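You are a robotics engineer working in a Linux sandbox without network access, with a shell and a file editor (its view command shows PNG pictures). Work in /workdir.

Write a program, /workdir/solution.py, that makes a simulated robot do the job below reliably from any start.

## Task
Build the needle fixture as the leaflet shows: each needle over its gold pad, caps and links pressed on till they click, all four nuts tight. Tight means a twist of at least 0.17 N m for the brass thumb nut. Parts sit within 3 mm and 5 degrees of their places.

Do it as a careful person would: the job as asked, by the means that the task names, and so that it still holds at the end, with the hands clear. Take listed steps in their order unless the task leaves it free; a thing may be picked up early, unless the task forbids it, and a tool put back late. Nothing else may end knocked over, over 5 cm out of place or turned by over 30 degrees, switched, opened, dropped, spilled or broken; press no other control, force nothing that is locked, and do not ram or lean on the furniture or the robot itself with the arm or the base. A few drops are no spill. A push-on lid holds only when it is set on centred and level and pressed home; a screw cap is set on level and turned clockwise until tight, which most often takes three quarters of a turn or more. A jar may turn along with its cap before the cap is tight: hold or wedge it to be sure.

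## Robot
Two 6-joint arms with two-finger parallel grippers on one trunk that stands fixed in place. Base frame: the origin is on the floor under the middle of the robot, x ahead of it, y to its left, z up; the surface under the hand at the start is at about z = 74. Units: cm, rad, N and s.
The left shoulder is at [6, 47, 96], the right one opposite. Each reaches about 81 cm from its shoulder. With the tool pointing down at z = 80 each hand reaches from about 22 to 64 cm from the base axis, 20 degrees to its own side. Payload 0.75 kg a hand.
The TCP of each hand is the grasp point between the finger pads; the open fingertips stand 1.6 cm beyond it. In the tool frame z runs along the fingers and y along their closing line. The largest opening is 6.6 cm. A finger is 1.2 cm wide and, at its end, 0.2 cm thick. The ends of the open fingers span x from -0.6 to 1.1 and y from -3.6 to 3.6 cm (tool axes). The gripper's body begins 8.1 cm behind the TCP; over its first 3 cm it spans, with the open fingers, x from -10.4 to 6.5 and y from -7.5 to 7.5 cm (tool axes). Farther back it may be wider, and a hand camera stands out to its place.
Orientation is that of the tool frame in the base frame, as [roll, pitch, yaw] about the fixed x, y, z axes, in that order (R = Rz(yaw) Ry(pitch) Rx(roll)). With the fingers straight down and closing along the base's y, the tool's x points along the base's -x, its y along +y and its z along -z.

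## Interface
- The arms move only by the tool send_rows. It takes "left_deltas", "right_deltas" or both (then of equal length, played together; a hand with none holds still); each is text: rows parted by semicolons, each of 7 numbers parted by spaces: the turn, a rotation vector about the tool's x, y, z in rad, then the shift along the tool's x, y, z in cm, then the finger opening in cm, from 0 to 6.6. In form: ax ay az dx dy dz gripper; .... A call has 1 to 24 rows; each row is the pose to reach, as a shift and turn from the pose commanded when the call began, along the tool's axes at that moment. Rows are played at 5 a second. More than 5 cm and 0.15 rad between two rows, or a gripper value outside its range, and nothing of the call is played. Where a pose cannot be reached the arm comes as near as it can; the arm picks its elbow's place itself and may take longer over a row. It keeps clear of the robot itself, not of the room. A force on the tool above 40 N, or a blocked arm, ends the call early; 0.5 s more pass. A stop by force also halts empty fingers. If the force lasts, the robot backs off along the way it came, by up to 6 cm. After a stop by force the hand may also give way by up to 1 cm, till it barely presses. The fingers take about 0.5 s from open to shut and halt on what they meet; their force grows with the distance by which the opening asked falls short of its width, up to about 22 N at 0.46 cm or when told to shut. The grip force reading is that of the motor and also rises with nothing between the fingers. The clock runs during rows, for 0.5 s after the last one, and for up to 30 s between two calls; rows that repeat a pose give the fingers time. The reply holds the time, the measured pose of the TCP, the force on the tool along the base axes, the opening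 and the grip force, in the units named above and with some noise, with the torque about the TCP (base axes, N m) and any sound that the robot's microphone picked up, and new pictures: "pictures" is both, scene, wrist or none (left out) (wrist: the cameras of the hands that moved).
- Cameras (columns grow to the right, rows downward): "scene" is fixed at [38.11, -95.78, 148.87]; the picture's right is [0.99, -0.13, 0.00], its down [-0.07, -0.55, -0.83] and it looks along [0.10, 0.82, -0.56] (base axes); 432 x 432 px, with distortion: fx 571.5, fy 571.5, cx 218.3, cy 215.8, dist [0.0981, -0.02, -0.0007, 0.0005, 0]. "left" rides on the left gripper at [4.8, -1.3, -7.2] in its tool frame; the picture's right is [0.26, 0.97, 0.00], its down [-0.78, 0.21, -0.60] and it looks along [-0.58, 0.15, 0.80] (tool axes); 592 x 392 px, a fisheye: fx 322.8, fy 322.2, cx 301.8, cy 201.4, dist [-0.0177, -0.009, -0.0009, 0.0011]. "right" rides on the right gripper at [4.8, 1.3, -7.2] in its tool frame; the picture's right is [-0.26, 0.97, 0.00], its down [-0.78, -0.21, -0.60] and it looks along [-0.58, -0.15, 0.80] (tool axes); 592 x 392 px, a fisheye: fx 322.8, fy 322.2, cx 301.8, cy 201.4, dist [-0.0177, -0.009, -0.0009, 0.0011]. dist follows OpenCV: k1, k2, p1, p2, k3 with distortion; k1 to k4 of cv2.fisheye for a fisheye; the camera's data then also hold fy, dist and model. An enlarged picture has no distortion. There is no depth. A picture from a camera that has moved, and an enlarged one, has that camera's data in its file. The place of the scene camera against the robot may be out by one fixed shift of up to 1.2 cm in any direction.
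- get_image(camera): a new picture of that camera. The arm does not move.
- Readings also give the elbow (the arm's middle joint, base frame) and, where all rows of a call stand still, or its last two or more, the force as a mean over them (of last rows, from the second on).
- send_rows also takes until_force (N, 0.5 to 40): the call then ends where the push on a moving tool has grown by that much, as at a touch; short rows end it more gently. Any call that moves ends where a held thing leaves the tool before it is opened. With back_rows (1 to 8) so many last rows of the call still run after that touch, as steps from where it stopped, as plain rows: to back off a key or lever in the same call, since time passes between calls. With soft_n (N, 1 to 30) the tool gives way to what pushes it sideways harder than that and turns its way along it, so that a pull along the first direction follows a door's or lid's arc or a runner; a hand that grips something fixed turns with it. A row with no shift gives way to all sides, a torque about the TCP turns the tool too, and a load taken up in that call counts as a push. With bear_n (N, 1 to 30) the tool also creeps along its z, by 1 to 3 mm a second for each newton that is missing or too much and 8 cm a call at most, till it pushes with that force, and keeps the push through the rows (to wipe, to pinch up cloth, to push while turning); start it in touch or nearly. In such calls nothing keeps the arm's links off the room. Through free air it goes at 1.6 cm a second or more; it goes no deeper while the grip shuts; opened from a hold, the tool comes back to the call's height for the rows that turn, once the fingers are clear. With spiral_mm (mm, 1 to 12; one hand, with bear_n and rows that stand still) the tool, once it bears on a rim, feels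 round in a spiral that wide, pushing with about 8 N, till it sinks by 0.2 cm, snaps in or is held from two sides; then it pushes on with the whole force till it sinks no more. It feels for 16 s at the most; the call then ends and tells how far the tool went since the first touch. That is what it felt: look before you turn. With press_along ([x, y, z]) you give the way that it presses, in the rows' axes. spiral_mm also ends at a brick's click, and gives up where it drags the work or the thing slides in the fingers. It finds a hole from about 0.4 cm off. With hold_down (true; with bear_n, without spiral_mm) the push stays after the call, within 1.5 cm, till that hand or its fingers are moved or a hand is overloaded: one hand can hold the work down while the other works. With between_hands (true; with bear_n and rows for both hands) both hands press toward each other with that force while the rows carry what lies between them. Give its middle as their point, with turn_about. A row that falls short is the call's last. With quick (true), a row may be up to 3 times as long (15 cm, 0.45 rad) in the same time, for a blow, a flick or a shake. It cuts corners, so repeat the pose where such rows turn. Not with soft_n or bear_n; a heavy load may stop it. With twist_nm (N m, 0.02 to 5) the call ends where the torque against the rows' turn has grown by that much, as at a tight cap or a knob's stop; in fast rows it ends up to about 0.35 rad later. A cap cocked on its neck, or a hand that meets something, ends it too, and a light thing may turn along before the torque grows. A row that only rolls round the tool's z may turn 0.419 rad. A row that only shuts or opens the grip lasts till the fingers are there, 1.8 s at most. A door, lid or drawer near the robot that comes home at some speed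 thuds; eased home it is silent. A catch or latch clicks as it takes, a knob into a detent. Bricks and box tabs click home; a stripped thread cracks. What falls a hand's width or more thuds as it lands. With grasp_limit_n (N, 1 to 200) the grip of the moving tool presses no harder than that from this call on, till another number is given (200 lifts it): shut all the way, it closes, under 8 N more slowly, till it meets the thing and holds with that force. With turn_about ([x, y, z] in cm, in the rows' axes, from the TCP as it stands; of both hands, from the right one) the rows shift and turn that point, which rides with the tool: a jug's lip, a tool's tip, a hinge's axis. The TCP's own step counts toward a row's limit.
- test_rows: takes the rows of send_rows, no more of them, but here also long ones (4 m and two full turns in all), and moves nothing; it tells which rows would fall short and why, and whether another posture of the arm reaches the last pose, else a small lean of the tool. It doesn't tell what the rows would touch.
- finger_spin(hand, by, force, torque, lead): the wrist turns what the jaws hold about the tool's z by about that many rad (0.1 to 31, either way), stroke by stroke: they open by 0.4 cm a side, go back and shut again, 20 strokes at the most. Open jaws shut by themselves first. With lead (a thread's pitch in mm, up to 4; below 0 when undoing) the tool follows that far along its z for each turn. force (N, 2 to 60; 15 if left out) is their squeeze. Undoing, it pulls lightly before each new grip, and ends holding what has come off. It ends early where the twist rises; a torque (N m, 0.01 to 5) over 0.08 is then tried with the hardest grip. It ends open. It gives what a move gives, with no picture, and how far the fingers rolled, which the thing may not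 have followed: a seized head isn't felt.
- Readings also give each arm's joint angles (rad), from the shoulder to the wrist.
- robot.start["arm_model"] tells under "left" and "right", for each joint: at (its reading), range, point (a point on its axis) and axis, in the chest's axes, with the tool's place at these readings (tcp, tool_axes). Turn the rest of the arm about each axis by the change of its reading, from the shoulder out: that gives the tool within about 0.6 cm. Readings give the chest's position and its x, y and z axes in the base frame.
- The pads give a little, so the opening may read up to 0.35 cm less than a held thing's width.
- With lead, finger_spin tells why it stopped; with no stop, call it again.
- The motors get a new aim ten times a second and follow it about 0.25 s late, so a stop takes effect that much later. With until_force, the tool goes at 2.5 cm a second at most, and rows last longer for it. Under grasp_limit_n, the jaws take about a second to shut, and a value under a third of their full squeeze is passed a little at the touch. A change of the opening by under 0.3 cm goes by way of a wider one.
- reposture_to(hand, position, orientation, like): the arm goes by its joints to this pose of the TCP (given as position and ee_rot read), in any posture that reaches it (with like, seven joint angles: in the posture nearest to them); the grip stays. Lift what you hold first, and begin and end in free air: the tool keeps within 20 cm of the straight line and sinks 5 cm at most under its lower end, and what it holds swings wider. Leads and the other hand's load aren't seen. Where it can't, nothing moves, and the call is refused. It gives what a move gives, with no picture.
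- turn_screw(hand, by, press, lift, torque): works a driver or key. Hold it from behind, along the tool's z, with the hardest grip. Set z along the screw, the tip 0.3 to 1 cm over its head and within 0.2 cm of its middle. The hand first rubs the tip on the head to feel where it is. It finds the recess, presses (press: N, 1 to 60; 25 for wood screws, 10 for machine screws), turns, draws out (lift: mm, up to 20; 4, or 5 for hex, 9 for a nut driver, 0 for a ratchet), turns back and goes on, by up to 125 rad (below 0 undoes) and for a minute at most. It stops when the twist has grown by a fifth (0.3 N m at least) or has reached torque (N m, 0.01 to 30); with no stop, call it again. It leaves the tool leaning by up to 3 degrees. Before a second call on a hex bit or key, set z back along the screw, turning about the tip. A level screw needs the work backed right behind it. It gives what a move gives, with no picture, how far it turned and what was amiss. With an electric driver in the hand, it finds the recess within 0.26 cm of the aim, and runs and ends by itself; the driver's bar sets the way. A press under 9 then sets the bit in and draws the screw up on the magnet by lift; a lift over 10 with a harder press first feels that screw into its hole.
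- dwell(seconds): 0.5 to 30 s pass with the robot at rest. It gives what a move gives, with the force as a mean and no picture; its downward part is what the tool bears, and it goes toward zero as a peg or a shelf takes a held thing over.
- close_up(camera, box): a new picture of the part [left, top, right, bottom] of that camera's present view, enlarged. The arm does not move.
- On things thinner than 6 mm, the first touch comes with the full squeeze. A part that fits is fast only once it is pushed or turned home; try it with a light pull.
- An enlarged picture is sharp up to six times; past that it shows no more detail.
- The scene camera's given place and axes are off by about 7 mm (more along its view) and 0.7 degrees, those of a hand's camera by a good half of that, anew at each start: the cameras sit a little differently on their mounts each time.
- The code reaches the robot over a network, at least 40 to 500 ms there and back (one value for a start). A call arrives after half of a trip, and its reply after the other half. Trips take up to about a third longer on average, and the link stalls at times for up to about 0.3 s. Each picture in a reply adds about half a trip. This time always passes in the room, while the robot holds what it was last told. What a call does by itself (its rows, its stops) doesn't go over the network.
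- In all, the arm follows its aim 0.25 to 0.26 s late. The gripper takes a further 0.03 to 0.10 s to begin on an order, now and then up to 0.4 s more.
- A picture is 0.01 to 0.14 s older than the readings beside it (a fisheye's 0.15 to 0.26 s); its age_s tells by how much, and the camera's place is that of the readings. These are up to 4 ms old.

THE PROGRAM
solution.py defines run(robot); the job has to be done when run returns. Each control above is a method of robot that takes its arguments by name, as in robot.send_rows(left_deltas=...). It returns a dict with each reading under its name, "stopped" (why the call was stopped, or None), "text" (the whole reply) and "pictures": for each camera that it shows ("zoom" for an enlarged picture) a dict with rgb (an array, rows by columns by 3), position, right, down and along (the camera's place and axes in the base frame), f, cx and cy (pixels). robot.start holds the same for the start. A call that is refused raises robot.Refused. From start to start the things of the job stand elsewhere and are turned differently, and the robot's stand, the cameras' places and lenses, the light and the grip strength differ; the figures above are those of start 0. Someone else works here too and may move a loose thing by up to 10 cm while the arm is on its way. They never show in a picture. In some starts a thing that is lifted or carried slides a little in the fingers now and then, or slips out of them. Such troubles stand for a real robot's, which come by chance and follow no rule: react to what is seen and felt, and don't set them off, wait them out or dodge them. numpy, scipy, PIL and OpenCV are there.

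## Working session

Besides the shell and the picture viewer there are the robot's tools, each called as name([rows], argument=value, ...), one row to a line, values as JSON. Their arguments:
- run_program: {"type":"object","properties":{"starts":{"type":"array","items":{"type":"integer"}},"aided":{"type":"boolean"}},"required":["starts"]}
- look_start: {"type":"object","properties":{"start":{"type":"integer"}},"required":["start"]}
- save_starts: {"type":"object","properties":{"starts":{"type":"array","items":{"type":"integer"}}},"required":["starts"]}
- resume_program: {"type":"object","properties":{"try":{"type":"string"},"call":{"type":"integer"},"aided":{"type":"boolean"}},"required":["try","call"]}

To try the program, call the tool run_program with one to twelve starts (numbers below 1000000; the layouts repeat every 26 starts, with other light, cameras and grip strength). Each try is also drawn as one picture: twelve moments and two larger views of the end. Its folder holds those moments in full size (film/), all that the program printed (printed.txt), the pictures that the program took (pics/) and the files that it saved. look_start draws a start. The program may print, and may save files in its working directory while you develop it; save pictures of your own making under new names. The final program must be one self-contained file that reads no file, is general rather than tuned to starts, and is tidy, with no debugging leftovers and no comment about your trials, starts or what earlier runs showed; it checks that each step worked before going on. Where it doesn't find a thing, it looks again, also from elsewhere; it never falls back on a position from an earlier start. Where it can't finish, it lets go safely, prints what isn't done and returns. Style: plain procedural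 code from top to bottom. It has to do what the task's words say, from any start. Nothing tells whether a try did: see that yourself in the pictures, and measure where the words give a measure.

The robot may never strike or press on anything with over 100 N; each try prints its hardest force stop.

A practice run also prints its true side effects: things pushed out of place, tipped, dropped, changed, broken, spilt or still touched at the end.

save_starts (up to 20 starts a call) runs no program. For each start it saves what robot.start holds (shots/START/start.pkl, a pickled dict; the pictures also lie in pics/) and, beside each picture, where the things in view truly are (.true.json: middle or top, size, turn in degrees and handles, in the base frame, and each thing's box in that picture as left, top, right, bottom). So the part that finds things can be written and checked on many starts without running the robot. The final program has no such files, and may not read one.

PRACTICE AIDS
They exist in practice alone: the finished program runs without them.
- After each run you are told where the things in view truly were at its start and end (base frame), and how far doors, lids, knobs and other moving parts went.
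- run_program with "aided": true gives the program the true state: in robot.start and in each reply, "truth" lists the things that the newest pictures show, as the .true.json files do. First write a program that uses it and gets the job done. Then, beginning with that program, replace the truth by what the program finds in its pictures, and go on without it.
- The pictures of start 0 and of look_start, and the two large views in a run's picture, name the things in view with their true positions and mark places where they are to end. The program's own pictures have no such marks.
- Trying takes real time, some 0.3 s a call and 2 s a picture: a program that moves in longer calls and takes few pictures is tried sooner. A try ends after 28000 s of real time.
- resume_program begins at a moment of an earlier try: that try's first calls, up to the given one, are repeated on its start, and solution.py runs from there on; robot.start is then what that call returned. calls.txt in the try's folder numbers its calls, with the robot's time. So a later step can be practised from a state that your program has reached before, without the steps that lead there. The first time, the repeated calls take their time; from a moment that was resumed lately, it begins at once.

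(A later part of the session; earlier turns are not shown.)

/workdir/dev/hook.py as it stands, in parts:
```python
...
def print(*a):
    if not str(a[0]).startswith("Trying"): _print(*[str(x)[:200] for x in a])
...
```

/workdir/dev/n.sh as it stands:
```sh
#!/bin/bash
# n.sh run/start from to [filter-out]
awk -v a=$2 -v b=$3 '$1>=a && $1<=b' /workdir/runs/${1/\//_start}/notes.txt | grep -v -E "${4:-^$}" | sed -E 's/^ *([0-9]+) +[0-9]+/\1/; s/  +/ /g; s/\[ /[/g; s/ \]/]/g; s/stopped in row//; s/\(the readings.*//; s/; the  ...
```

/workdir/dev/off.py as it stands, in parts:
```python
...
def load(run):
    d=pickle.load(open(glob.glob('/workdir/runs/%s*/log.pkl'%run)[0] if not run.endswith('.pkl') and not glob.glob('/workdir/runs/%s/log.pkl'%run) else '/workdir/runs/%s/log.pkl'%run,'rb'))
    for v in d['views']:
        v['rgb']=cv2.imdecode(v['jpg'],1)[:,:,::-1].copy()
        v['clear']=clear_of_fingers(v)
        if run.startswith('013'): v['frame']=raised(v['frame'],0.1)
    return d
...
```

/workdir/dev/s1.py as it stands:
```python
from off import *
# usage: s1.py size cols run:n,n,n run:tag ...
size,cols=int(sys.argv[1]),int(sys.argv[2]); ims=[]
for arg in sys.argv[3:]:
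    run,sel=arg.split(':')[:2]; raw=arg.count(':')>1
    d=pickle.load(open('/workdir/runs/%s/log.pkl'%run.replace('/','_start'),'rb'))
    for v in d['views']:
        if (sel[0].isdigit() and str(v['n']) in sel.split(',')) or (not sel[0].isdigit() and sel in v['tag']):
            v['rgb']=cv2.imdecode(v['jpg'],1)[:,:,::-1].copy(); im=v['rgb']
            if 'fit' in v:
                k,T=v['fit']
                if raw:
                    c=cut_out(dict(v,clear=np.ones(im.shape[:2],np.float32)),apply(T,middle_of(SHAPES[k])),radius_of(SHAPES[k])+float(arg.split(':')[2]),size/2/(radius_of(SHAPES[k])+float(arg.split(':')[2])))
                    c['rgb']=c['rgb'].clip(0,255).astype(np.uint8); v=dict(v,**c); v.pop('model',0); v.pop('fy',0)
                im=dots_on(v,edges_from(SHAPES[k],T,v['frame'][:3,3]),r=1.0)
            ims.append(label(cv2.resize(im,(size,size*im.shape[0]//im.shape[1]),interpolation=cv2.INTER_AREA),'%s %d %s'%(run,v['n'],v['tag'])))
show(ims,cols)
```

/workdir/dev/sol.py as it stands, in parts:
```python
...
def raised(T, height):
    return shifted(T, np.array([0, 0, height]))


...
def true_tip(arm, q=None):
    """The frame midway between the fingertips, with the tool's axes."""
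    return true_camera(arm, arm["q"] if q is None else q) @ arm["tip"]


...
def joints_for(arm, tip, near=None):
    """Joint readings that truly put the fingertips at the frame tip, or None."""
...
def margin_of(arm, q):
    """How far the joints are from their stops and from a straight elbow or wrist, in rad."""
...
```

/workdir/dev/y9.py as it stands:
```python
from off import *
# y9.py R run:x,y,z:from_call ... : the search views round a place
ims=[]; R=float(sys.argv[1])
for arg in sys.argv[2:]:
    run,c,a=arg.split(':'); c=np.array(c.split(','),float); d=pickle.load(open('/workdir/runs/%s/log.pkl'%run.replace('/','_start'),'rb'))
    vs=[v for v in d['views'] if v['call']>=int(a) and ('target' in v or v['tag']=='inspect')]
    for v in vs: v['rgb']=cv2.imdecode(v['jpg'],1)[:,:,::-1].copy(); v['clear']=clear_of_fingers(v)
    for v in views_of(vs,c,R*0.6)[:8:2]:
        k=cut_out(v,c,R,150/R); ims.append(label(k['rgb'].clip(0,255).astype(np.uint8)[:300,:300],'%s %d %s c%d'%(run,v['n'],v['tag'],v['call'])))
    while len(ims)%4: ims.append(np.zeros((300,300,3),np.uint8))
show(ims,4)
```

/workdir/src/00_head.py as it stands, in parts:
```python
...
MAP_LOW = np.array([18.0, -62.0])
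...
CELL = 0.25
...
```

```bash
cd /workdir; cat src/50_shapes.py
```

```text
# ---------------------------------------------------------------- shapes

def circle(x, y, z, radius):
    angle = np.linspace(0, 2 * np.pi, int(np.clip(radius * 40, 4, 48)), endpoint=False)
    return np.c_[x + radius * np.cos(angle), y + radius * np.sin(angle), z + 0 * angle,
                 -np.sin(angle), np.cos(angle), 0 * angle]


def rectangle(x, y, z, half_x, half_y):
    corners = [(x + i * half_x, y + j * half_y, z) for i, j in ((1, 1), (-1, 1), (-1, -1), (1, -1), (1, 1))]
    return np.concatenate([line(a, b, 0.25, 0.1) for a, b in zip(corners, corners[1:])])


@cache
def outline(mark):
    return circle(*mark) if len(mark) == 4 else rectangle(*mark)


def solid_edges(solid, eye):
    x, y, bottom, top, *size = solid
    if len(size) == 1:
        toward = np.arctan2(eye[1] - y, eye[0] - x)
        spread = np.arccos(min(1.0, size[0] / (np.hypot(eye[0] - x, eye[1] - y) + 1e-9)))
        posts = [(x + size[0] * np.cos(a), y + size[0] * np.sin(a)) for a in (toward + spread, toward - spread)]
    else:
        posts = [(x + i * size[0], y + j * size[1]) for i in (-1, 1) for j in (-1, 1)]
    side_on = np.hypot(eye[0] - x, eye[1] - y) / np.linalg.norm(eye - [x, y, top])
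    edges = [line((*post, bottom), (*post, top), 0.15 / side_on, 0.1) for post in posts if (top - bottom) * side_on > 0.3]
    return np.concatenate(edges + [outline((x, y, z, *size)) for z in (top, bottom)])


def hidden(points, eye, solids, grow=-0.02):
    """Which points lie behind or in one of the solids, seen from eye."""
    way = eye - points
    way[np.abs(way) < 1e-9] = 1e-9
    out = np.zeros(len(points), bool)
    for x, y, bottom, top, *size in solids:
        at = points - [x, y, (bottom + top) / 2]
        half = np.array([size[0], size[-1], (top - bottom) / 2]) + grow
        ends = np.array([(-half - at) / way, (half - at) / way])
        enter, leave = ends.min(axis=0).max(axis=1), ends.max(axis=0).min(axis=1)
        if len(size) == 1:
            a, b = (way[:, :2] ** 2).sum(axis=1), (way[:, :2] * at[:, :2]).sum(axis=1)
            root = np.sqrt(np.maximum(b * b - a * ((at[:, :2] ** 2).sum(axis=1) - half[0] ** 2), 0))
            enter, leave = np.maximum(enter, (-b - root) / a), np.minimum(leave, (-b + root) / a)
        out |= np.maximum(enter, 0) < leave
    return out


def edges_from(shape, pose, eye):
    """Points with directions on those edges of a shape at pose that can be seen from eye."""
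    eye = apply(inv(pose), eye)
    edges = np.concatenate([solid_edges(solid, eye) for solid in shape["solids"]]
                           + [outline(mark) for mark in shape["marks"]])
    edges = edges[~hidden(edges[:, :3], eye, shape["solids"])]
    return np.c_[apply(pose, edges[:, :3]), edges[:, 3:] @ pose[:3, :3].T]


@cache
def filling(solid, share, spacing):
    """Points that fill the inner share of a solid."""
    x, y, bottom, top, *size = solid
    half = np.array([size[0], size[-1], (top - bottom) / 2]) * share
    points = np.stack(np.meshgrid(*[np.linspace(-h, h, int(2 * h / spacing) + 2) for h in half]), axis=3).reshape(-1, 3)
    if len(size) == 1:
        points[:, :2] *= np.minimum(1, half[0] / (np.linalg.norm(points[:, :2], axis=1, keepdims=True) + 1e-9))
    return points + [x, y, (bottom + top) / 2]


def body_of(shape, spacing=0.4):
    return np.concatenate([filling(solid, 1.0, spacing) for solid in shape["solids"]])


def core_of(shape):
    """Points that show in the shape's own colour from any side."""
    bulky = [solid for solid in shape["solids"] if solid[-1] > 0.25]
    return np.concatenate([filling(solid, 0.7, 1.0) for solid in bulky])


def middle_of(shape):
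    body = body_of(shape, 20.0)
    return (body.min(axis=0) + body.max(axis=0)) / 2


def radius_of(shape):
    return np.linalg.norm(body_of(shape) - middle_of(shape), axis=1).max()


def lengthwise(pose, edges):
    return edges[np.abs(edges[:, 3:] @ pose[:3, 0]) > 0.999]


def run_on(shape, pose, edges):
    """The shape's lengthwise edges drawn on past its ends, where none should show."""
    axis, ends = pose[:3, 0], body_of(shape)[:, 0]
    moved = np.concatenate([lengthwise(pose, edges) + np.r_[way * 0.4 * np.ptp(ends) * axis, 0, 0, 0] for way in (-1, 1)])
    along = (moved[:, :3] - pose[:3, 3]) @ axis
    return moved[((along < ends.min() - 0.3) | (along > ends.max() + 0.3)) & (shape["period"] > 0)]


def resting(shape, rest):
    """The shape's pose as it lies on or over the table, its middle over the origin."""
    T = frame(R=rot([0, rest[1], 0]) @ rot([rest[0], 0, 0]))
    middle = apply(T, middle_of(shape))
    return shifted(T, [-middle[0], -middle[1], TABLE + rest[2] - apply(T, body_of(shape))[:, 2].min()])


# ---------------------------------------------------------------- a shape's place in pictures

def likeness(image, colour):
    """From 1 where the picture has that colour to 0 where it clearly has not.

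    Black is judged against what is round it, and any colour may be paler where the picture is overexposed.
    """
    red, green, blue = np.log(image.astype(np.float32) + 10).transpose(2, 0, 1)
    bright = np.maximum(np.maximum(red, green), blue)
    if colour == "black":
        bright -= max(0.0, np.percentile(bright, 70) - 5.0)
    values, paler = (red - green, blue - green, bright), np.interp(bright, [5.4, 5.53], [1.0, 0.4])
    off = sum(np.abs(np.clip(value, np.minimum(low, low * paler), np.maximum(high, high * paler)) - value)
              for value, (low, high) in zip(values, COLOURS[colour]))
    return np.clip(1 - off / 0.12, 0, 1)


def edge_field(image):
    """Each pixel's edge as a vector at twice its angle, of a length that saturates at 1."""
    level = np.sqrt(cv2.GaussianBlur(image.astype(np.float32), (0, 0), 0.6) + 20)
    du, dv = cv2.Sobel(level, -1, 1, 0), cv2.Sobel(level, -1, 0, 1)
    field = np.dstack([(du * du - dv * dv).sum(axis=2), 2 * (du * dv).sum(axis=2)])
    strength = np.linalg.norm(field, axis=2, keepdims=True)
    return field / (strength + (1.0 + 2.0 * np.sqrt(np.percentile(strength, 30))) ** 2)


def doubled(directions):
    """What edge_field shows along lines that run in these directions."""
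    angle = 2 * np.arctan2(directions[:, 1], directions[:, 0])
    return -np.c_[np.cos(angle), np.sin(angle)]


def balanced(expected):
    """Weights that add up to 1 and keep edges of one direction from outvoting the rest."""
    weights = np.exp(6 * (expected @ expected.T - 1)).sum(axis=1) ** -0.7
    return weights / weights.sum()


def evidence(view, colour):
    """Edges and colour in one picture, blank where fingers are."""
    layers = np.dstack([edge_field(view["rgb"]), likeness(view["rgb"], colour) - 0.5])
    return (layers * (view["clear"] > 0.008)[..., None]).astype(np.float32)


def spot(view, shape, rest, centre, radius):
    """Likely poses of a shape that rests so, within radius of centre, each with a score."""
    pose = resting(shape, rest)
    edges = edges_from(shape, pose, np.array([0.01, 0.01, 1000.0]))
    blanks = run_on(shape, pose, edges)
    scale = np.clip(32 / radius_of(shape), 5, 8)
    half = int(radius_of(shape) * scale) + 2
    low = np.asarray(centre)[:2] - radius - half / scale
    _, pixels = from_above(view, low, low + 2 * (radius + half / scale), np.median(edges[:, 2]), scale)
    shrink = np.median(np.linalg.norm(np.diff(pixels[::8], axis=1), axis=2))
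    flat = {"rgb": sample(softened(view, 0.4 * shrink), pixels), "clear": sample(view["clear"], pixels)}
    layers = cv2.GaussianBlur(evidence(flat, shape["colour"]), (0, 0), 0.7)
    rows, columns = np.nonzero(layers[half:-half, half:-half, 2] > 0.2)
    if len(rows) < 12:
        return []
    first = np.maximum([rows.min() - half, columns.min() - half], 0)
    layers = layers[first[0]:rows.max() + 3 * half, first[1]:columns.max() + 3 * half]
    size = [fft.next_fast_len(n, real=True) for n in layers.shape[:2]]
    spectrum = fft.rfft2(layers.transpose(2, 0, 1), size)
    period = shape["period"] if rest[0] % np.pi == 0 and rest[1] % np.pi == 0 else 2 * np.pi
    score = np.zeros(np.subtract(layers.shape[:2], 2 * half), np.float32)
    turn = score.copy()
    core, weights = apply(pose, core_of(shape)), balanced(doubled(edges[:, 3:]))
    for yaw in np.linspace(0, period, int(period * radius_of(shape) * scale / 2.2) + 1, endpoint=False):
        R, kernel = rot_z(yaw), np.zeros((2 * half + 1, 2 * half + 1, 3), np.float32)
        expected = np.c_[doubled((edges[:, 3:] @ R.T)[:, 1::-1]), np.zeros(len(edges))]
        for points, values in ((edges[:, :3], expected * weights[:, None]), (core, np.array([0, 0, 0.3 / len(core)]))):
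            i, j = half - np.round((points @ R.T)[:, :2] * scale).astype(int).T
            np.add.at(kernel, (i, j), values)
        match = fft.irfft2((spectrum * fft.rfft2(kernel.transpose(2, 0, 1), size)).sum(axis=0), size)
        match = match[2 * half:len(layers), 2 * half:layers.shape[1]]
        turn[match > score] = yaw
        score = np.maximum(score, match)
    found = []
    for i, j in np.argwhere((score == cv2.dilate(score, np.ones((7, 7)))) & (score > 0.38)):
        R = rot_z(turn[i, j])
        spots = ((blanks[:, :3] @ R.T)[:, :2] * scale + [i + half, j + half])[:, ::-1]
        found.append((score[i, j] - running_on(layers, spots, (blanks[:, 3:] @ R.T)[:, 1::-1]),
                      flat_frame(*(low + (first + [i, j] + half) / scale), 0, turn[i, j]) @ pose))
    return found


def running_on(layers, pixels, directions):
    """The penalty for edges of the shape's colour that show along these blank lines."""
    if not len(pixels):
        return 0.0
    seen = sample(layers, pixels[None])[0]
    coloured = np.clip(0.25 + 2.5 * (seen[:, 2] > -0.2).mean(), 0, 1)
    return 0.5 * coloured * max(0.0, (seen[:, :2] * doubled(directions)).sum(axis=1).mean())


def pixel_motion(view, points, centre):
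    """Pixels of points, and how they move with a shift and a turn about centre."""
    pixels = project(view, points)
    by_shift = np.stack([project(view, points + 1e-3 * e) - pixels for e in np.eye(3)], axis=2) / 1e-3
    return pixels, np.concatenate([by_shift, np.cross((points - centre)[:, None], by_shift)], axis=2)


def nudged(pose, centre, step):
    R = rot(step[3:])
    return frame(centre + R @ (pose[:3, 3] - centre) + step[:3], R @ pose[:3, :3])


def agreement(cut, layers, shape, pose, steps):
    """How well edges and colour agree with the shape at each of some steps away from pose."""
    centre = apply(pose, middle_of(shape))
    edges = edges_from(shape, pose, cut["frame"][:3, 3])
    pixels, motion = pixel_motion(cut, np.r_[edges[:, :3], apply(pose, core_of(shape))], centre)
    count = len(edges)
    expected = doubled((motion[:count, :, :3] @ edges[:, 3:, None])[..., 0])
    seen = sample(layers, pixels + (steps @ motion.reshape(-1, 6).T).reshape(len(steps), -1, 2))
    clear = shown(cut, pixels, 0.008)
    weights = balanced(expected)
    return ((seen[:, :count, :2] * expected).sum(axis=2) @ weights / max(clear[:count] @ weights, cut["least"]),
            seen[:, count:, 2].sum(axis=1) / max(clear[count:].sum(), 0.4 * (len(pixels) - count)) + 0.5)


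def hunt(cuts, shape, pose, spread, blurs=(3.0, 3.0, 2.0, 1.2, 1.2, 0.6), count=250):
    """A random search that closes in on the pose that agrees best; spread may be a matrix."""
    root = np.diag(spread) if np.ndim(spread) == 1 else spread
    for blur in blurs:
        steps = RANDOM.normal(size=(count, len(root))) @ root
        steps[0] = 0
        score = 0
        for cut in cuts:
            if blur not in cut:
                cut[blur] = cv2.GaussianBlur(cut["layers"], (0, 0), blur)
            edges, colour = agreement(cut, cut[blur], shape, pose, steps)
            score = score + edges + 0.25 * colour
        best = steps[np.argsort(-score)[:count // 14]]
        step = best[:count // 40].mean(axis=0)
        pose = nudged(pose, apply(pose, middle_of(shape)), step)
        root = np.linalg.qr(np.r_[(best - step) / np.sqrt(len(best)), 0.3 * root], mode="r")
    return pose


def fit(cuts, shape, pose, prior, spread, reaches=(5, 3, 2, 2)):
    """Lays the shape's edges on those of the pictures, within spread of the pose prior; spread may be a matrix."""
    middle, root = middle_of(shape), np.diag(spread) if np.ndim(spread) == 1 else spread
    for reach in reaches:
        centre = apply(pose, middle)
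        off = np.r_[centre - apply(prior, middle), rot_vector(pose[:3, :3] @ prior[:3, :3].T)] @ np.linalg.pinv(root)
        rows, gaps = [], []
        for cut in cuts:
            edges = edges_from(shape, pose, cut["frame"][:3, 3])
            found_at, across, found = find_edges(cut, edges, reach)
            pixels, motion = pixel_motion(cut, edges[:, :3], centre)
            found &= shown(cut, pixels, 0.008)
            rows.append((across[:, None] @ motion)[found, 0] @ root.T)
            gaps.append(((found_at - pixels) * across).sum(axis=1)[found])
        rows, gaps, step = np.concatenate(rows), np.concatenate(gaps), np.zeros(len(root))
        for _ in range(4):
            weight = 2.0 / np.sqrt((1 + ((gaps - rows @ step) / (reach / 4)) ** 2) * (1 + len(gaps) / len(cuts)))
            step = np.linalg.lstsq(np.r_[rows * weight[:, None], np.eye(len(root))], np.r_[gaps * weight, -off], rcond=None)[0]
        pose = nudged(pose, centre, step @ root)
    return pose


def cuts_around(views, shape, pose, extra, scale):
    cuts = [cut_out(view, apply(pose, middle_of(shape)), radius_of(shape) + extra, scale) for view in views]
    return [dict(cut, layers=evidence(cut, shape["colour"])) for cut in cuts]


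def rate(cuts, shape, pose):
    """The share of the shape's edges, and of its colour, that the pictures show."""
    return np.mean([agreement(cut, cut["layers"], shape, pose, np.zeros((1, 6))) for cut in cuts], axis=0)[:, 0]


def traced(view, edges):
    """The pixels of edges, and their directions there."""
    pixels = project(view, edges[:, :3])
    return pixels, project(view, edges[:, :3] + 0.01 * edges[:, 3:]) - pixels


def gleam(view, shape, pose):
    """What an arm's needle adds to its merit where it is seen from the side: a thin line, bright against anything dark."""
    foot = np.array([shape["solids"][2][0], 0, 0])
    way = apply(inv(pose), view["frame"][:3, 3]) - foot
    side = np.cross(way, [0, 0, 1]) / np.linalg.norm(way)
    across, down = np.mgrid[-0.5:0.51:0.05, 0.3:1.01:0.1][..., None]
    pixels = project(view, apply(pose, (foot + across * side - down * [0, 0, 1]).reshape(-1, 3)))
    if np.linalg.norm(side) < 0.85 or not shown(view, pixels).all():
        return 0.0
    level = np.log(sample(view["rgb"], pixels[None])[0] + 10.0).mean(axis=1).reshape(len(across), -1)
    steps = np.array([level[5:-5] - level[:-10], level[5:-5] - level[10:]])
    bright, dark = [np.median((sign * steps).min(axis=0), axis=1).max() for sign in (1, -1)]
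    return np.interp(max(bright, min(dark, 0.2)), [0.0, 0.1, 0.27, 0.8], [-0.12, 0.0, 0.0, 0.18])


def merit_of(views, kind, pose):
    """How sure it is that a part lies at pose: its edges and colour show, end where it ends, and it is borne."""
    shape = SHAPES[kind]
    cuts = cuts_around(views, shape, pose, 0.8 * radius_of(shape), np.clip(100 / radius_of(shape), 18, 30))
    shares = np.array([rate([cut], shape, pose) for cut in cuts])
    merit = shares[:, 0].mean() - 0.8 * max(0.0, 0.5 - shares[:, 1].max())
    for cut in cuts:
        edges = edges_from(shape, pose, cut["frame"][:3, 3])
        merit -= running_on(cut["layers"], *traced(cut, run_on(shape, pose, edges))) / len(cuts)
        if "arm" in kind:
            pixels, directions = traced(cut, lengthwise(pose, edges))
            bar = (sample(cut["layers"], pixels[None])[0, :, :2] * doubled(directions)).sum()
            merit += (0.4 * min(0.15, bar / max(1, shown(cut, pixels, 0.008).sum()) - 0.6) + gleam(cut, shape, pose)) / len(cuts)
    lowest = apply(pose, body_of(shape))[:, 2].min() - TABLE
    steep = abs(pose[2, 0]) - 0.72 if "arm" in kind else 0.0
    return merit - 0.2 * max(0.0, -0.5 - lowest, lowest - 5.5, 5 * steep)


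def rolled(pose, angle):
    """A needle arm's pose turned about its bar."""
    return pose @ frame((0, 0, 0.44), rot([angle, 0, 0])) @ frame((0, 0, -0.44))


def wrong_way_up(view, shape, pose):
    """Whether the view shows a needle on an arm's upper face, or none on its lower face."""
    root = shape["solids"][2][0]
    way = apply(inv(pose), view["frame"][:3, 3]) - [root, 0, 0.44]
    x, y = np.mgrid[-1.3:0.11:0.05, -0.12:0.13:0.04].reshape(2, -1)
    pixels = project(view, apply(pose, np.c_[root + x, y, np.full(x.size, 0.44 + 0.42 * np.sign(way[2]))]))
    if abs(way[2]) < 0.7 * np.linalg.norm(way) or not shown(view, pixels).all():
        return False
    level = np.log(sample(softened(view, 0.04 * view["f"] / np.linalg.norm(way)), pixels[None])[0] + 10.0)
    blotch = np.percentile(np.abs(level - np.median(level, axis=0)).max(axis=1)[x > -0.15], 70)
    note("    blotch %.2f up %.2f" % (blotch, way[2] / np.linalg.norm(way)))  #D
    return blotch > 0.2 if way[2] > 0 else blotch < 0.1


def best_of(cuts, shape, poses):
    return max(poses, key=lambda pose: rate(cuts, shape, pose) @ [1, 0.3])


def make_out(views, kind, guesses, slack, depth=0.0, tilt=0.0):
    """The pose of a part that agrees best with the views, from some guesses."""
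    shape = SHAPES[kind]
    scale = np.clip(75 / radius_of(shape), 14, 28)
    cuts = cuts_around(views, shape, guesses[0], 2.5 * slack + depth + 1.0, scale)
    turn = 0.08 if shape["period"] or lean_of(guesses[0]) > 0.3 else 0.0
    search = np.array([slack, slack, depth, tilt, tilt, turn])
    rough = best_of(cuts, shape, [hunt(cuts, shape, guess, search) for guess in guesses])
    cuts = cuts_around(views, shape, rough, 0.4, 1.6 * scale)
    return fit(cuts, shape, rough, guesses[0], search * [10, 10, 2, 2, 2, 5] + [0, 0, 0.07, 0.003, 0.003, 0])


def make_out_arm(views, kind, guess, rolls):
    """The same for a needle arm, which may lie at any height and slant and on any side."""
    shape = SHAPES[kind]
    middle = apply(guess, middle_of(shape))
    back = (views[0]["frame"][:3, 3] - middle) / (views[0]["frame"][2, 3] - middle[2])
    cuts = cuts_around(views, shape, guess, 3.0, 11)
    search = np.r_[np.diag([0.3, 0.3, 0.1, 0.2, 0.2, 0.08]), [np.r_[0.5 * back, 0, 0, 0]]]
    flipped = nudged(guess, middle, np.array([0, 0, 0, 0, 0, np.pi]))
    starts = [shifted(pose, height * back) for pose in (guess, flipped) for height in (0.0, 1.0)]
    rough = best_of(cuts, shape, [hunt(cuts, shape, start, search) for start in starts])
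    cuts = cuts_around(views, shape, rough, 2.0, 22)
    starts = [rolled(rough, angle) for angle in np.linspace(0, 2 * np.pi, rolls, endpoint=False)]
    starts += [shifted(rolled(guess, angle), height * back) for height in (-0.5, 0.0, 0.5)
               for angle in np.linspace(0, 2 * np.pi, min(rolls, 2), endpoint=False)]
    poses = []
    for start in starts:
        search = np.r_[np.diag([0.12, 0.12, 0.05, 0.03, 0.03, 0.02]), [np.r_[0.15 * back, 0, 0, 0]],
                       [np.r_[0, 0, 0, 0.25 * start[:3, 0]]]]
        pose = hunt(cuts, shape, start, search, (3.0, 2.0, 1.2, 0.6))
        poses.append(fit(cuts, shape, pose, pose, np.array([1, 1, 1, 0.3, 0.3, 0.3])))
    doubts = [0.08 * sum(wrong_way_up(cut, shape, pose) for cut in cuts) - 0.02 * pose[2, 2] for pose in poses]
    return poses[np.argmax([rate(cuts, shape, pose) @ [1, 0.3] for pose in poses] - np.array(doubts))]
```

```bash
cd /workdir/dev; python3 - <<'E'
from off import *
for s in (38,42,44,60,65,58,54):
    d=pickle.load(open('/workdir/runs/026_start%d/log.pkl'%s,'rb'))
    last={}
    for v in d['views']:
        for t in v['truth'] or []:
            if any(k in t['name'] for k in ('link','base','board')): last[t['name']]=(v['call'],t['centre'],t['yaw'],t['tilt'])
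    print(s,last, d['bench']['front edge']*CELL+MAP_LOW[0])
E
W=150 ./n.sh 026/38 355 580 "settle|sink|at grip|dots|blotch" | head -50;  W=150 ./n.sh 026/42 360 630 "settle|sink|at grip|dots|blotch" | head -50
```

```text
38 {'fixture base': (1174, [45.3, -19.8, 76.5], -109.0, 0), 'board nest': (1174, [42.6, -18.8, 75.7], 71.0, 0), 'red test board': (1174, [42.6, -18.8, 76.9], -109.0, 0)} 31.25
42 {'fixture base': (1119, [40.8, -12.2, 76.5], -110.0, 0), 'board nest': (1119, [38.0, -11.2, 75.7], -110.0, 0), 'red test board': (1119, [38.1, -11.1, 76.9], -111.0, 0)} 31.25
44 {'fixture base': (474, [40.6, -13.3, 76.5], -112.0, 0), 'board nest': (474, [37.9, -12.1, 75.7], -112.0, 0), 'red test board': (474, [37.9, -12.1, 76.9], -112.0, 0)} 30.25
60 {'fixture base': (455, [55.5, -1.5, 76.5], -90.0, 0), 'board nest': (455, [45.0, 3.0, 74.6], -92.0, 0), 'red test board': (455, [40.8, -11.3, 74.8], -98.0, 0)} 31.75
65 {'fixture base': (636, [38.9, -9.4, 76.5], -100.0, 0), 'board nest': (636, [36.0, -8.9, 75.7], -100.0, 0), 'red test board': (636, [36.0, -8.8, 76.9], -100.0, 0)} 30.5
58 {'fixture base': (419, [55.5, 8.5, 76.5], -90.0, 0), 'board nest': (419, [52.5, 8.5, 75.7], -90.0, 0), 'red test board': (419, [52.6, 8.6, 76.9], -90.0, 0)} 32.25
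54 {'fixture base': (1083, [45.3, -18.7, 76.5], -109.0, 0), 'board nest': (1083, [42.5, -17.7, 75.7], 71.0, 0), 'red test board': (1083, [42.6, -17.7, 76.9], -109.0, 0)} 35.5
355 seen #111 0.79 [-0.04 -0. 0.] [-0. 0. -2.]
359 shut 2.88 of 2.98
360 put red link [38.8 -0.5 74.] lean 0 cost 3.0
361 REHEARSED DROP red link [39.6 8.4 84.1]
363 TROUBLE the held thing left the tool (rehearsed) 
364 search red link 2
375 inspect red link 0.33 -> 0.43 odds 0.47 [36.1 9. 74.5] lean 90
375 search red link 4
387 search red link 14
438 search red link 2
447 search red link 4
459 search red link 14
510 search red link 14
565 inspect red link 0.46 -> 0.42 odds 0.46 [36.1 9. 74.5] lean 90
569 inspect red link 0.38 -> 0.44 odds 0.48 [36.1 9. 74.5] lean 90
569 doubtful 0.44 [36.1 9. 74.5]
569 direct red link inf
569 relay cost 66.3
569 take red link left [36.1 9. 74.5] lean 4 x 0.0 w 2.98 span 2.98 cost 6.0
571 seen #226 0.27 [0.19 0.12 -0.] [-0. -0. 17.5]
571 TROUBLE the red link doesn't lie as it did 
571 search red link 2
577 search red link 4
362 shut 1.01 of 1.08
364 REHEARSED DROP red link [47.3 21.7 84.2]
366 TROUBLE the held thing left the tool (rehearsed) 
367 search red link 2
378 inspect red link 0.39 -> 0.36 odds 0.44 [41.7 28.3 75.5] lean 0
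382 inspect red link 0.31 -> 0.34 odds 0.42 [41.8 28.3 75.5] lean 0
382 search red link 4
394 search red link 14
452 inspect red link 0.40 -> 0.35 odds 0.43 [41.8 28.3 75.5] lean 0
452 search red link 2
462 inspect red link 0.43 -> 0.35 odds 0.43 [41.8 28.3 75.5] lean 0
466 inspect red link 0.33 -> 0.33 odds 0.41 [41.8 28.2 75.5] lean 0
466 search red link 4
482 inspect red link 0.34 -> 0.36 odds 0.44 [41.7 28.3 75.5] lean 0
482 search red link 14
540 inspect red link 0.39 -> 0.35 odds 0.43 [41.8 28.3 75.5] lean 0
540 search red link 14
598 inspect red link 0.31 -> 0.39 odds 0.47 [41.7 28.3 75.5] lean 0
602 inspect red link 0.30 -> 0.11 odds 0.19 [41.8 18.8 75.5] lean 0
602 doubtful 0.39 [41.8 28.3 75.5]
602 direct red link 1.3
602 take red link left [41.8 28.3 75.5] lean 17 x 0.0 w 1.08 span 1.08 cost 0.0
604 seen #236 0.51 [0.05 0.08 0.] [0. 0. -1.8]
608 TROUBLE the fingers didn't get hold of the red link 
608 direct red link 1.7
608 take red link left [41.8 28.4 75.5] lean 17 x 0.0 w 1.08 span 1.08 cost 0.0
611 seen #237 0.31 [-0.04 -0.08 -0.] [0. 0. 1.5]
615 shut 0.99 of 1.08
619 in hand #238 [0.31 0.28 0.28 0.26] w 0.99 [-0.34 0. -0. 0. 0. 0.]
619 TROUBLE the red link sits askew in the fingers 
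620 put red link [34. -2. 74.] lean 0 cost 0.9
621 REHEARSED DROP red link [35.6 -2.6 83.7]
623 TROUBLE the held thing left the tool (rehearsed) 
624 search red link 2
```

```bash
cd /workdir/dev; python3 y9.py 5 026/38:36.1,9,74.5:364 026/42:41.8,28.3,75.5:367 026/44:38.9,0.1,74.5:451 026/60:45,2,74.5:209
```

```text
(no output)
```

View /workdir/pics/m.png

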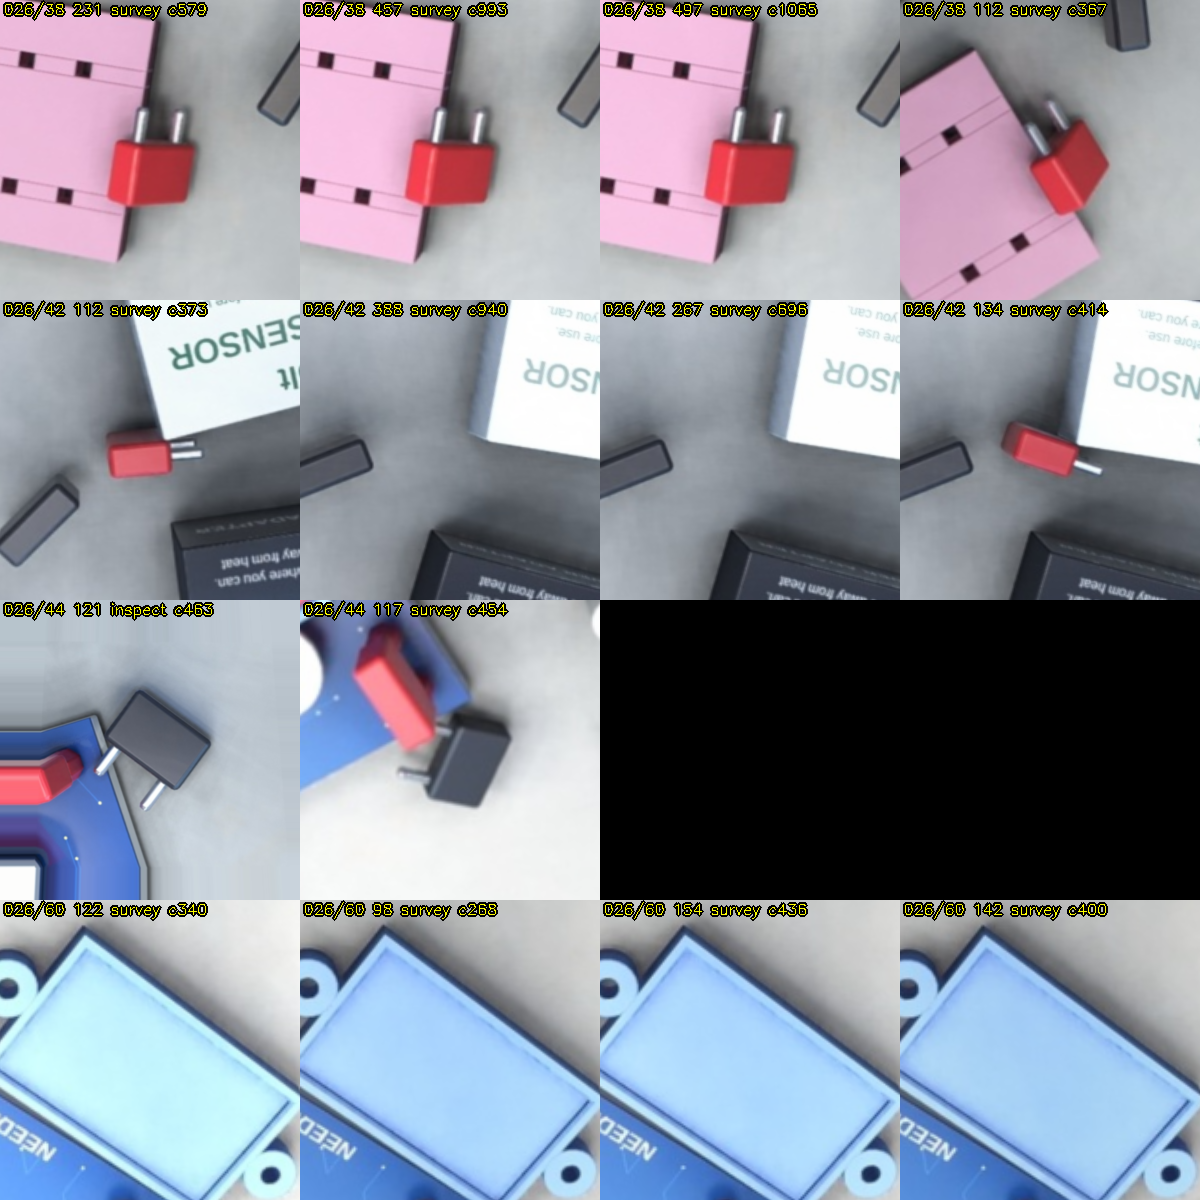

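```bash
cd /workdir/dev; python3 - <<'E'
from off import *
import zlib
d=pickle.load(open('/workdir/runs/026_start44/log.pkl','rb'))
b=pickle.loads(zlib.decompress(d['snap'][477])); arm=b['arms'][1]
print(arm['q'],arm['range'].T,true_tip(arm),margin_of(arm,arm['q']))
q=arm['q']
for h in (1,2,3,4,5,6,7):
    q=joints_for(arm,raised(true_tip(arm),h),q); print(h,q,margin_of(arm,q))
    if q is None: break
d=pickle.load(open('/workdir/runs/026_start58/log.pkl','rb'))
E
W=150 ./n.sh 026/58 199 226; grep -h -B3 "out of the" ../runs/02[3-6]*/notes.txt | grep -v "^--" | sed -E 's/  +/ /g' | cut -c1-110 | uniq -f2 | head -40; grep -A6 -H -E "put .* arm .* lean (130|40|41|39) " ../runs/02[0-6]*/notes.txt | grep -E "put " | sed -E 's/.*runs.//; s/.notes.txt//; s/  +/ /g' | cut -c1-100
```

```text
[ 0.972  1.182  0.494 -0.157  1.571 -0.673] [[-3.054 -1.815  0.035 -3.054 -1.833 -3.054]
 [ 3.054  1.222  3.107  3.054  2.199  3.054]] [[ 0.01   1.     0.023 40.893]
 [ 0.983 -0.014  0.182  2.905]
 [ 0.183  0.021 -0.983 77.587]
 [ 0.     0.     0.     1.   ]] -0.056257918717987354
1 [ 0.972  1.171  0.482 -0.157  1.593 -0.676] -0.06811200771778142
2 [ 0.972  1.162  0.466 -0.157  1.618 -0.679] -0.08444437283516631
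3 [ 0.972  1.156  0.444 -0.157  1.645 -0.683] -0.1060998426237949
4 [ 0.972  1.154  0.415 -0.158  1.676 -0.687] -0.13458518582983492
5 [ 0.972  1.157  0.377 -0.158  1.711 -0.692] -0.17296938133299816
6 [ 0.972  1.168  0.32  -0.159  1.756 -0.698] -0.22971307234754512
7 None -1.0
199 seen #75 0.18 [0.22 0.38 0.] [-0. -0. 3.1]
199 TROUBLE the board doesn't lie as it did 
199 search board 2
215 inspect board 0.57 -> 0.55 odds 0.63 [45.5 1.4 74.8] lean 0
215 direct board 2.7
215 take board left [45.5 1.4 74.8] lean 0 x 0.0 w 2.18 span 2.18 cost 0.5
217 seen #82 0.66 [0.04 0. -0.] [0. -0. 0.1]
220 at grip [0.14 -0.26 0.25]
221 shut 2.17 of 2.18
224 dots #83 25 [0.05 -0.04 0.01] [0. -0.1 -0.]
224 in hand #83 [0.32 0.39 0.43 0.48] w 2.09 [0.11 -0. -0.3 -0. 13.1 -0.]
224 TROUBLE out of the left arm's reach 
225 put board [44.8 10. 74.] lean 0 cost 0.6
226 REHEARSED DROP board [52.8 7.1 84.2]
 474 2001 in hand #124 [0.26 0.39 0.39 0.41] w 2.87 [ 0.43 -0.01 -0.47 -0. -15.5 0. ]
 475 2004 down [-0.09 0.08 -0.57]
 477 2008 search black link 2
 477 2008 TROUBLE out of the left arm's reach 
 477 2008 search black link 2
 477 2008 TROUBLE out of the left arm's reach 
 477 2008 search black link 2
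 477 2008 TROUBLE out of the left arm's reach 
 477 2008 search black link 2
 477 2008 TROUBLE out of the left arm's reach 
 477 2008 search black link 2
 477 2008 TROUBLE out of the left arm's reach 
 477 2008 search black link 2
 477 2008 TROUBLE out of the left arm's reach 
 477 2008 search black link 2
 477 2008 TROUBLE out of the left arm's reach 
 477 2008 search black link 2
 477 2008 TROUBLE out of the left arm's reach 
 477 2008 search black link 2
 477 2008 TROUBLE out of the left arm's reach 
 477 2008 search black link 2
 477 2008 TROUBLE out of the left arm's reach 
 477 2008 search black link 2
 477 2008 TROUBLE out of the left arm's reach 
 477 2008 search black link 2
 477 2008 TROUBLE out of the left arm's reach 
 477 2008 search black link 2
 477 2008 TROUBLE out of the left arm's reach 
 477 2008 search black link 2
 477 2008 TROUBLE out of the left arm's reach 
 477 2009 search black link 2
 477 2009 TROUBLE out of the left arm's reach 
 477 2009 search black link 2
 477 2009 TROUBLE out of the left arm's reach 
 477 2009 search black link 2
 477 2009 TROUBLE out of the left arm's reach 
 477 2009 search black link 2
 477 2009 TROUBLE out of the left arm's reach 
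 477 2009 search black link 2
 477 2009 TROUBLE out of the left arm's reach 
021_start2: 261 951 put red arm [47.8 5.2 74.6] lean 40 cost 48.4
021_start2: 287 1050 put red arm [48.9 5.5 74.6] lean 40 cost 48.0
021_start2: 314 1144 put red arm [ 42.6 -12.7 74.6] lean 40 cost 52.9
021_start2: 342 1244 put red arm [47.5 2.6 74.6] lean 40 cost 50.1
021_start8: 93 465 put yellow arm [40. 25.6 74.6] lean 40 cost 42.3
021_start8: 96 481 put yellow arm [36.2 10. 74.6] lean 40 cost 45.1
021_start8: 118 583 put yellow arm [38.1 11.9 74.6] lean 40 cost 40.8
022_start17: 610 2178 put yellow arm [ 33.4 -21.1 74.6] lean 40 cost 12.6
022_start7: 561 1916 put green arm [ 58.6 -10.5 74.6] lean 40 cost 15.6
024_start3: 644 2551 put black arm [42.5 1.4 74.6] lean 40 cost 12.6
024_start34: 532 2230 put yellow arm [47.4 0.6 74.6] lean 40 cost 13.2
025_start59: 530 2033 put green arm [ 57.3 -12.4 74.6] lean 40 cost 13.3
026_start29: 705 2696 put black arm [57.1 -9.6 74.6] lean 40 cost 15.7
026_start41: 669 2740 put yellow arm [39.3 -0.1 75.3] lean 130 cost 84.6
026_start41: 704 2849 put yellow arm [30.6 -0.2 75.3] lean 130 cost 83.8
026_start60: 135 707 put yellow arm [ 32.8 -18.8 74.6] lean 40 cost 50.3
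026_start95: 620 2402 put black arm [ 32.5 -25.5 74.6] lean 40 cost 12.9
026_start95: 646 2508 put black arm [ 33. -32.2 74.6] lean 40 cost 12.4
026_start95: 674 2608 put black arm [ 32.2 -35.5 74.6] lean 40 cost 12.4
```

```bash
cd /workdir/runs; grep -H -E "inspect .* arm .*lean 1[5-8][0-9]" 0[12]*/notes.txt | sed -E 's/.notes.txt//; s/  +/ /g' | cut -c1-110 | awk '{k=$1; c[k]++; if (c[k]<3) print}' | head -30; echo; grep -H -A12 -E "take .* arm .* x (2.0|4.5) .*cost (1[2-9]|2[0-9])" 02*/notes.txt | grep -E "take|shut|put|in hand|TROUBLE" | sed -E 's/.notes.txt//; s/  +/ /g' | cut -c1-130 | head -50; cat ../dev/z7.py; cat ../dev/z1.py
```

```text
021_start17: 232 890 inspect black arm 0.40 -> 0.43 [52.8 1.7 77. ] lean 177
021_start17: 286 1082 inspect black arm 0.52 -> 0.44 [52.8 1.7 77. ] lean 176
024_start15: 116 706 inspect black arm 0.39 -> 0.40 [46. 6. 76.3] lean 178
024_start15: 178 937 inspect black arm 0.56 -> 0.46 [45.7 6.3 76.3] lean 177
024_start34: 683 2705 inspect black arm 0.64 -> 0.53 [59.5 18.9 76.5] lean 172
026_start41: 662 2714 inspect yellow arm 0.78 -> 0.90 odds 0.98 [36.5 4.4 75. ] lean 179
026_start41: 693 2818 inspect yellow arm 0.76 -> 0.90 odds 0.98 [42.7 -1.1 75. ] lean 180

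022_start7: 179 786 take green arm left [47.3 3.2 74.6] lean 30 x 2.0 w 0.84 span 1.14 cost 17.8
022_start7- 185 804 shut 0.86 of 0.84
022_start7- 186 807 put green arm [32. -8.4 74.9] lean 90 cost 69.1
022_start7- 189 817 in hand #61 [0.43 0.28 0.27 0.28] w 0.81 [0.07 0.04 0.25 0. 0.1 0. ]
024_start12: 546 1959 take red arm left [62.1 6. 74.8] lean 26 x 2.0 w 0.57 span 0.72 cost 12.0
024_start12- 552 1973 shut 0.49 of 0.57
024_start12- 553 1976 put red arm [41.8 -2. 74.1] lean 9 cost 1.6
024_start12- 555 1983 in hand #138 [0.88 0.8 0.73 0.79] w 0.49 [ 0.03 0.02 -0.07 0. -0.2 0. ]
024_start12- 558 1992 take red arm right [45.3 -3.3 74.6] lean 9 x 0.0 w 1.79 span 1.79 cost 0.0
024_start34: 627 2533 take green arm left [64.1 12.4 76. ] lean 24 x 4.5 w 0.57 span 0.72 cost 12.0
024_start34- 633 2548 shut 0.47 of 0.57
024_start34- 634 2551 put green arm [34.5 5.1 74.1] lean 9 cost 1.4
024_start34- 637 2562 in hand #155 [0.69 0.72 0.72 0.71] w 0.47 [-0.21 0. -0.12 0. 0. -0. ]
024_start34- 640 2570 take green arm right [34.1 8.2 74.5] lean 9 x 0.0 w 1.79 span 1.79 cost 0.0
026_start60: 125 673 take yellow arm right [40.4 8.6 75.4] lean 26 x 2.0 w 0.84 span 0.99 cost 12.0
026_start60- 134 704 shut 0.82 of 0.84
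026_start60- 135 707 put yellow arm [ 32.8 -18.8 74.6] lean 40 cost 50.3
026_start60- 138 722 in hand #60 [0.54 0.59 0.58 0.59] w 0.82 [ 0.02 -0.04 0.21 0. -5.2 0. ]
026_start95: 638 2488 take black arm right [ 29.4 -27.7 74.5] lean 16 x 2.0 w 0.84 span 0.99 cost 12.0
026_start95- 645 2505 shut 0.84 of 0.84
026_start95- 646 2508 put black arm [ 33. -32.2 74.6] lean 40 cost 12.4
026_start95- 648 2514 in hand #181 [0.61 0.5 0.47 0.45] w 0.80 [ 0.06 0.02 0.16 0. -0.1 0. ]
from off import *
import zlib, multiprocessing as mp, sol
def chain(r):
    d=pickle.load(open(r['f'],'rb')); b=pickle.loads(zlib.decompress(d['snap'][r['c']])); b['tried']=[]; b['missed']=[]
    p=b['parts'][r['i']]; p['pose']=r['pose']; kind=p['kind']; shape=SHAPES[kind]; log=[]
    for n in range(6):
        cost,arm,grip=relay_way(b,p)
        if grip is None: log.append('NO WAY'); break
        c2,_,pose=best_put(b,arm,p,np.array([grip]),np.zeros(1))
        if pose is None: log.append('NO ROOM'); break
        rest,outcome,extra=min(ways_down(kind),key=lambda w:np.linalg.norm(resting(shape,w[0])[2,:3]-pose[2,:3]))
        log.append('%.0f(g%.0f l%.0f>%s)'%(cost,grip['cost'],np.degrees(np.pi-lean_of(p['pose']@grip['approach'])),np.round(rest[:2],1).tolist()))
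        if extra<20: log.append('UP'); break
        if not shape['period'] and abs(outcome[0])==QUARTER: outcome=shape['rests'][1]
        p['pose']=pose@inv(resting(shape,rest))@resting(shape,outcome)
    return '%s %s %s far %.0f: %s'%(r['f'].split('/')[-2][-2:],kind,r['rest'],r['far'],' '.join(log))
if __name__=='__main__':
    res=pickle.load(open('/tmp/stress_%s.pkl'%sys.argv[1],'rb')); groups={}
    for r in res:
        if np.isfinite(r['cost']) and r['cost']>24 and r['rest'][:2]!=(0,0): groups.setdefault((r['kind'].split()[-1],r['rest']),[]).append(r)
    with mp.Pool(2) as p:
        for s in p.imap(chain,[r for k in sorted(groups) for r in groups[k][:int(sys.argv[2])]]): print(s,flush=True)
from off import *
import zlib
run,call,kind=sys.argv[1],int(sys.argv[2]),sys.argv[3]
d=pickle.load(open('/workdir/runs/%s/log.pkl'%run.replace('/','_start'),'rb'))
c=max(k for k in d['snap'] if k!='ready' and k<=call)
b=pickle.loads(zlib.decompress(d['snap'][c]))
for p in b['parts']:
    if p['kind']==kind and (lean_of(p['pose'])>0.3 or len(sys.argv)>4):
        print(c,place_of(p).round(1),p['pose'][:3,:3].round(2).tolist())
        L=room_for(b,p); G=grips_for(kind)
        for arm in b['arms']:
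            k=pick_costs(b,arm,p,L); o=np.argsort(k)[:3]
            print(arm['side'],np.isfinite(k).sum(),[(round(k[i],1),round(np.degrees(np.pi-lean_of(p['pose']@G[i]['approach'])))) for i in o])
            t=time.time(); r=best_put(b,arm,p,G,k)
            if r[1] is not None: print('   put %.1f'%r[0],'lean %.0f'%np.degrees(np.pi-lean_of(p['pose']@r[1]['approach'])),r[2][:3,3].round(1),'rest %.0f'%np.degrees(lean_of(r[2])),'%.1fs'%(time.time()-t))
```

```bash
cd /workdir/dev; W=150 ./n.sh 026/95 600 700 "settle|sink|at grip|dots|blotch"; python3 s1.py 300 4 026/95:174,175,176,178,179,180,181,184,185,186,187,188 >/dev/null
```

```text
602 in hand #169 [0.74 0.64 0.65 0.59] w 1.73 [0.03 -0.01 -0.26 -0. -0.2 1.4]
606 in hand #170 [0.72 0.68 0.68 0.58] w 1.73 [0.02 -0.01 -0.26 -0. -0.2 1.4]
606 off [-0.11 -0.03 1.88]
613 check #171 0.83 [0.01 -0.05 0.] [0. 0. 0.1] truth [2.2 -1.68 2.2]
613 FITTED green arm True
613 direct black arm inf
613 relay cost 22.2
613 take black arm right [49.1 -1.1 75.1] lean 21 x 2.0 w 0.84 span 0.84 cost 7.8
615 seen #172 0.80 [-0.02 0.03 0.01] [0.1 0.1 -1.]
619 shut 0.78 of 0.84
620 put black arm [32.5 -25.5 74.6] lean 40 cost 12.9
624 in hand #173 [0.48 0.38 0.37 0.38] w 0.78 [0.18 -0.01 0.32 0. -0.2 0.]
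625 down [-0.12 -0.06 0.04]
627 search black arm 2
638 inspect black arm 0.72 -> 0.77 odds 0.85 [29.4 -27.7 74.5] lean 89
638 direct black arm inf
638 relay cost 24.8
638 take black arm right [29.4 -27.7 74.5] lean 16 x 2.0 w 0.84 span 0.99 cost 12.0
641 seen #180 0.65 [-0.06 -0.08 0.05] [-0.3 0.3 -0.3]
645 shut 0.84 of 0.84
646 put black arm [33. -32.2 74.6] lean 40 cost 12.4
648 in hand #181 [0.61 0.5 0.47 0.45] w 0.80 [0.06 0.02 0.16 0. -0.1 0.]
649 down [-0.2 0.03 0.03]
651 search black arm 2
662 inspect black arm 0.45 -> 0.28 odds 0.36 [29.8 -33.9 74.5] lean 90
666 inspect black arm 0.68 -> 0.80 odds 0.88 [29.6 -34. 74.5] lean 90
666 direct black arm inf
666 relay cost 25.9
666 take black arm right [29.6 -34. 74.5] lean 5 x 0.0 w 0.89 span 0.89 cost 13.0
669 seen #190 0.76 [-0.09 -0.01 0.03] [-0.2 0.3 -0.2]
673 shut 0.88 of 0.89
674 put black arm [32.2 -35.5 74.6] lean 40 cost 12.4
676 in hand #191 [0.46 0.3 0.29 0.23] w 0.88 [-0.16 -0. 0.07 0. -0.3 0.]
677 down [-0.23 -0.02 0.06]
679 search black arm 2
690 inspect black arm 0.85 -> 0.89 odds 0.97 [32.6 -39.2 74.4] lean 9
690 direct black arm 0.9
690 take black arm right [32.6 -39.2 74.4] lean 5 x 0.0 w 1.79 span 1.79 cost 0.0
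692 seen #198 0.86 [-0.04 0.09 0.01] [0. -0.4 -0.1]
696 shut 1.68 of 1.79
700 in hand #199 [0.73 0.68 0.67 0.59] w 1.68 [0.11 -0.01 -0.03 -0.1 0.2 -0.9]
```

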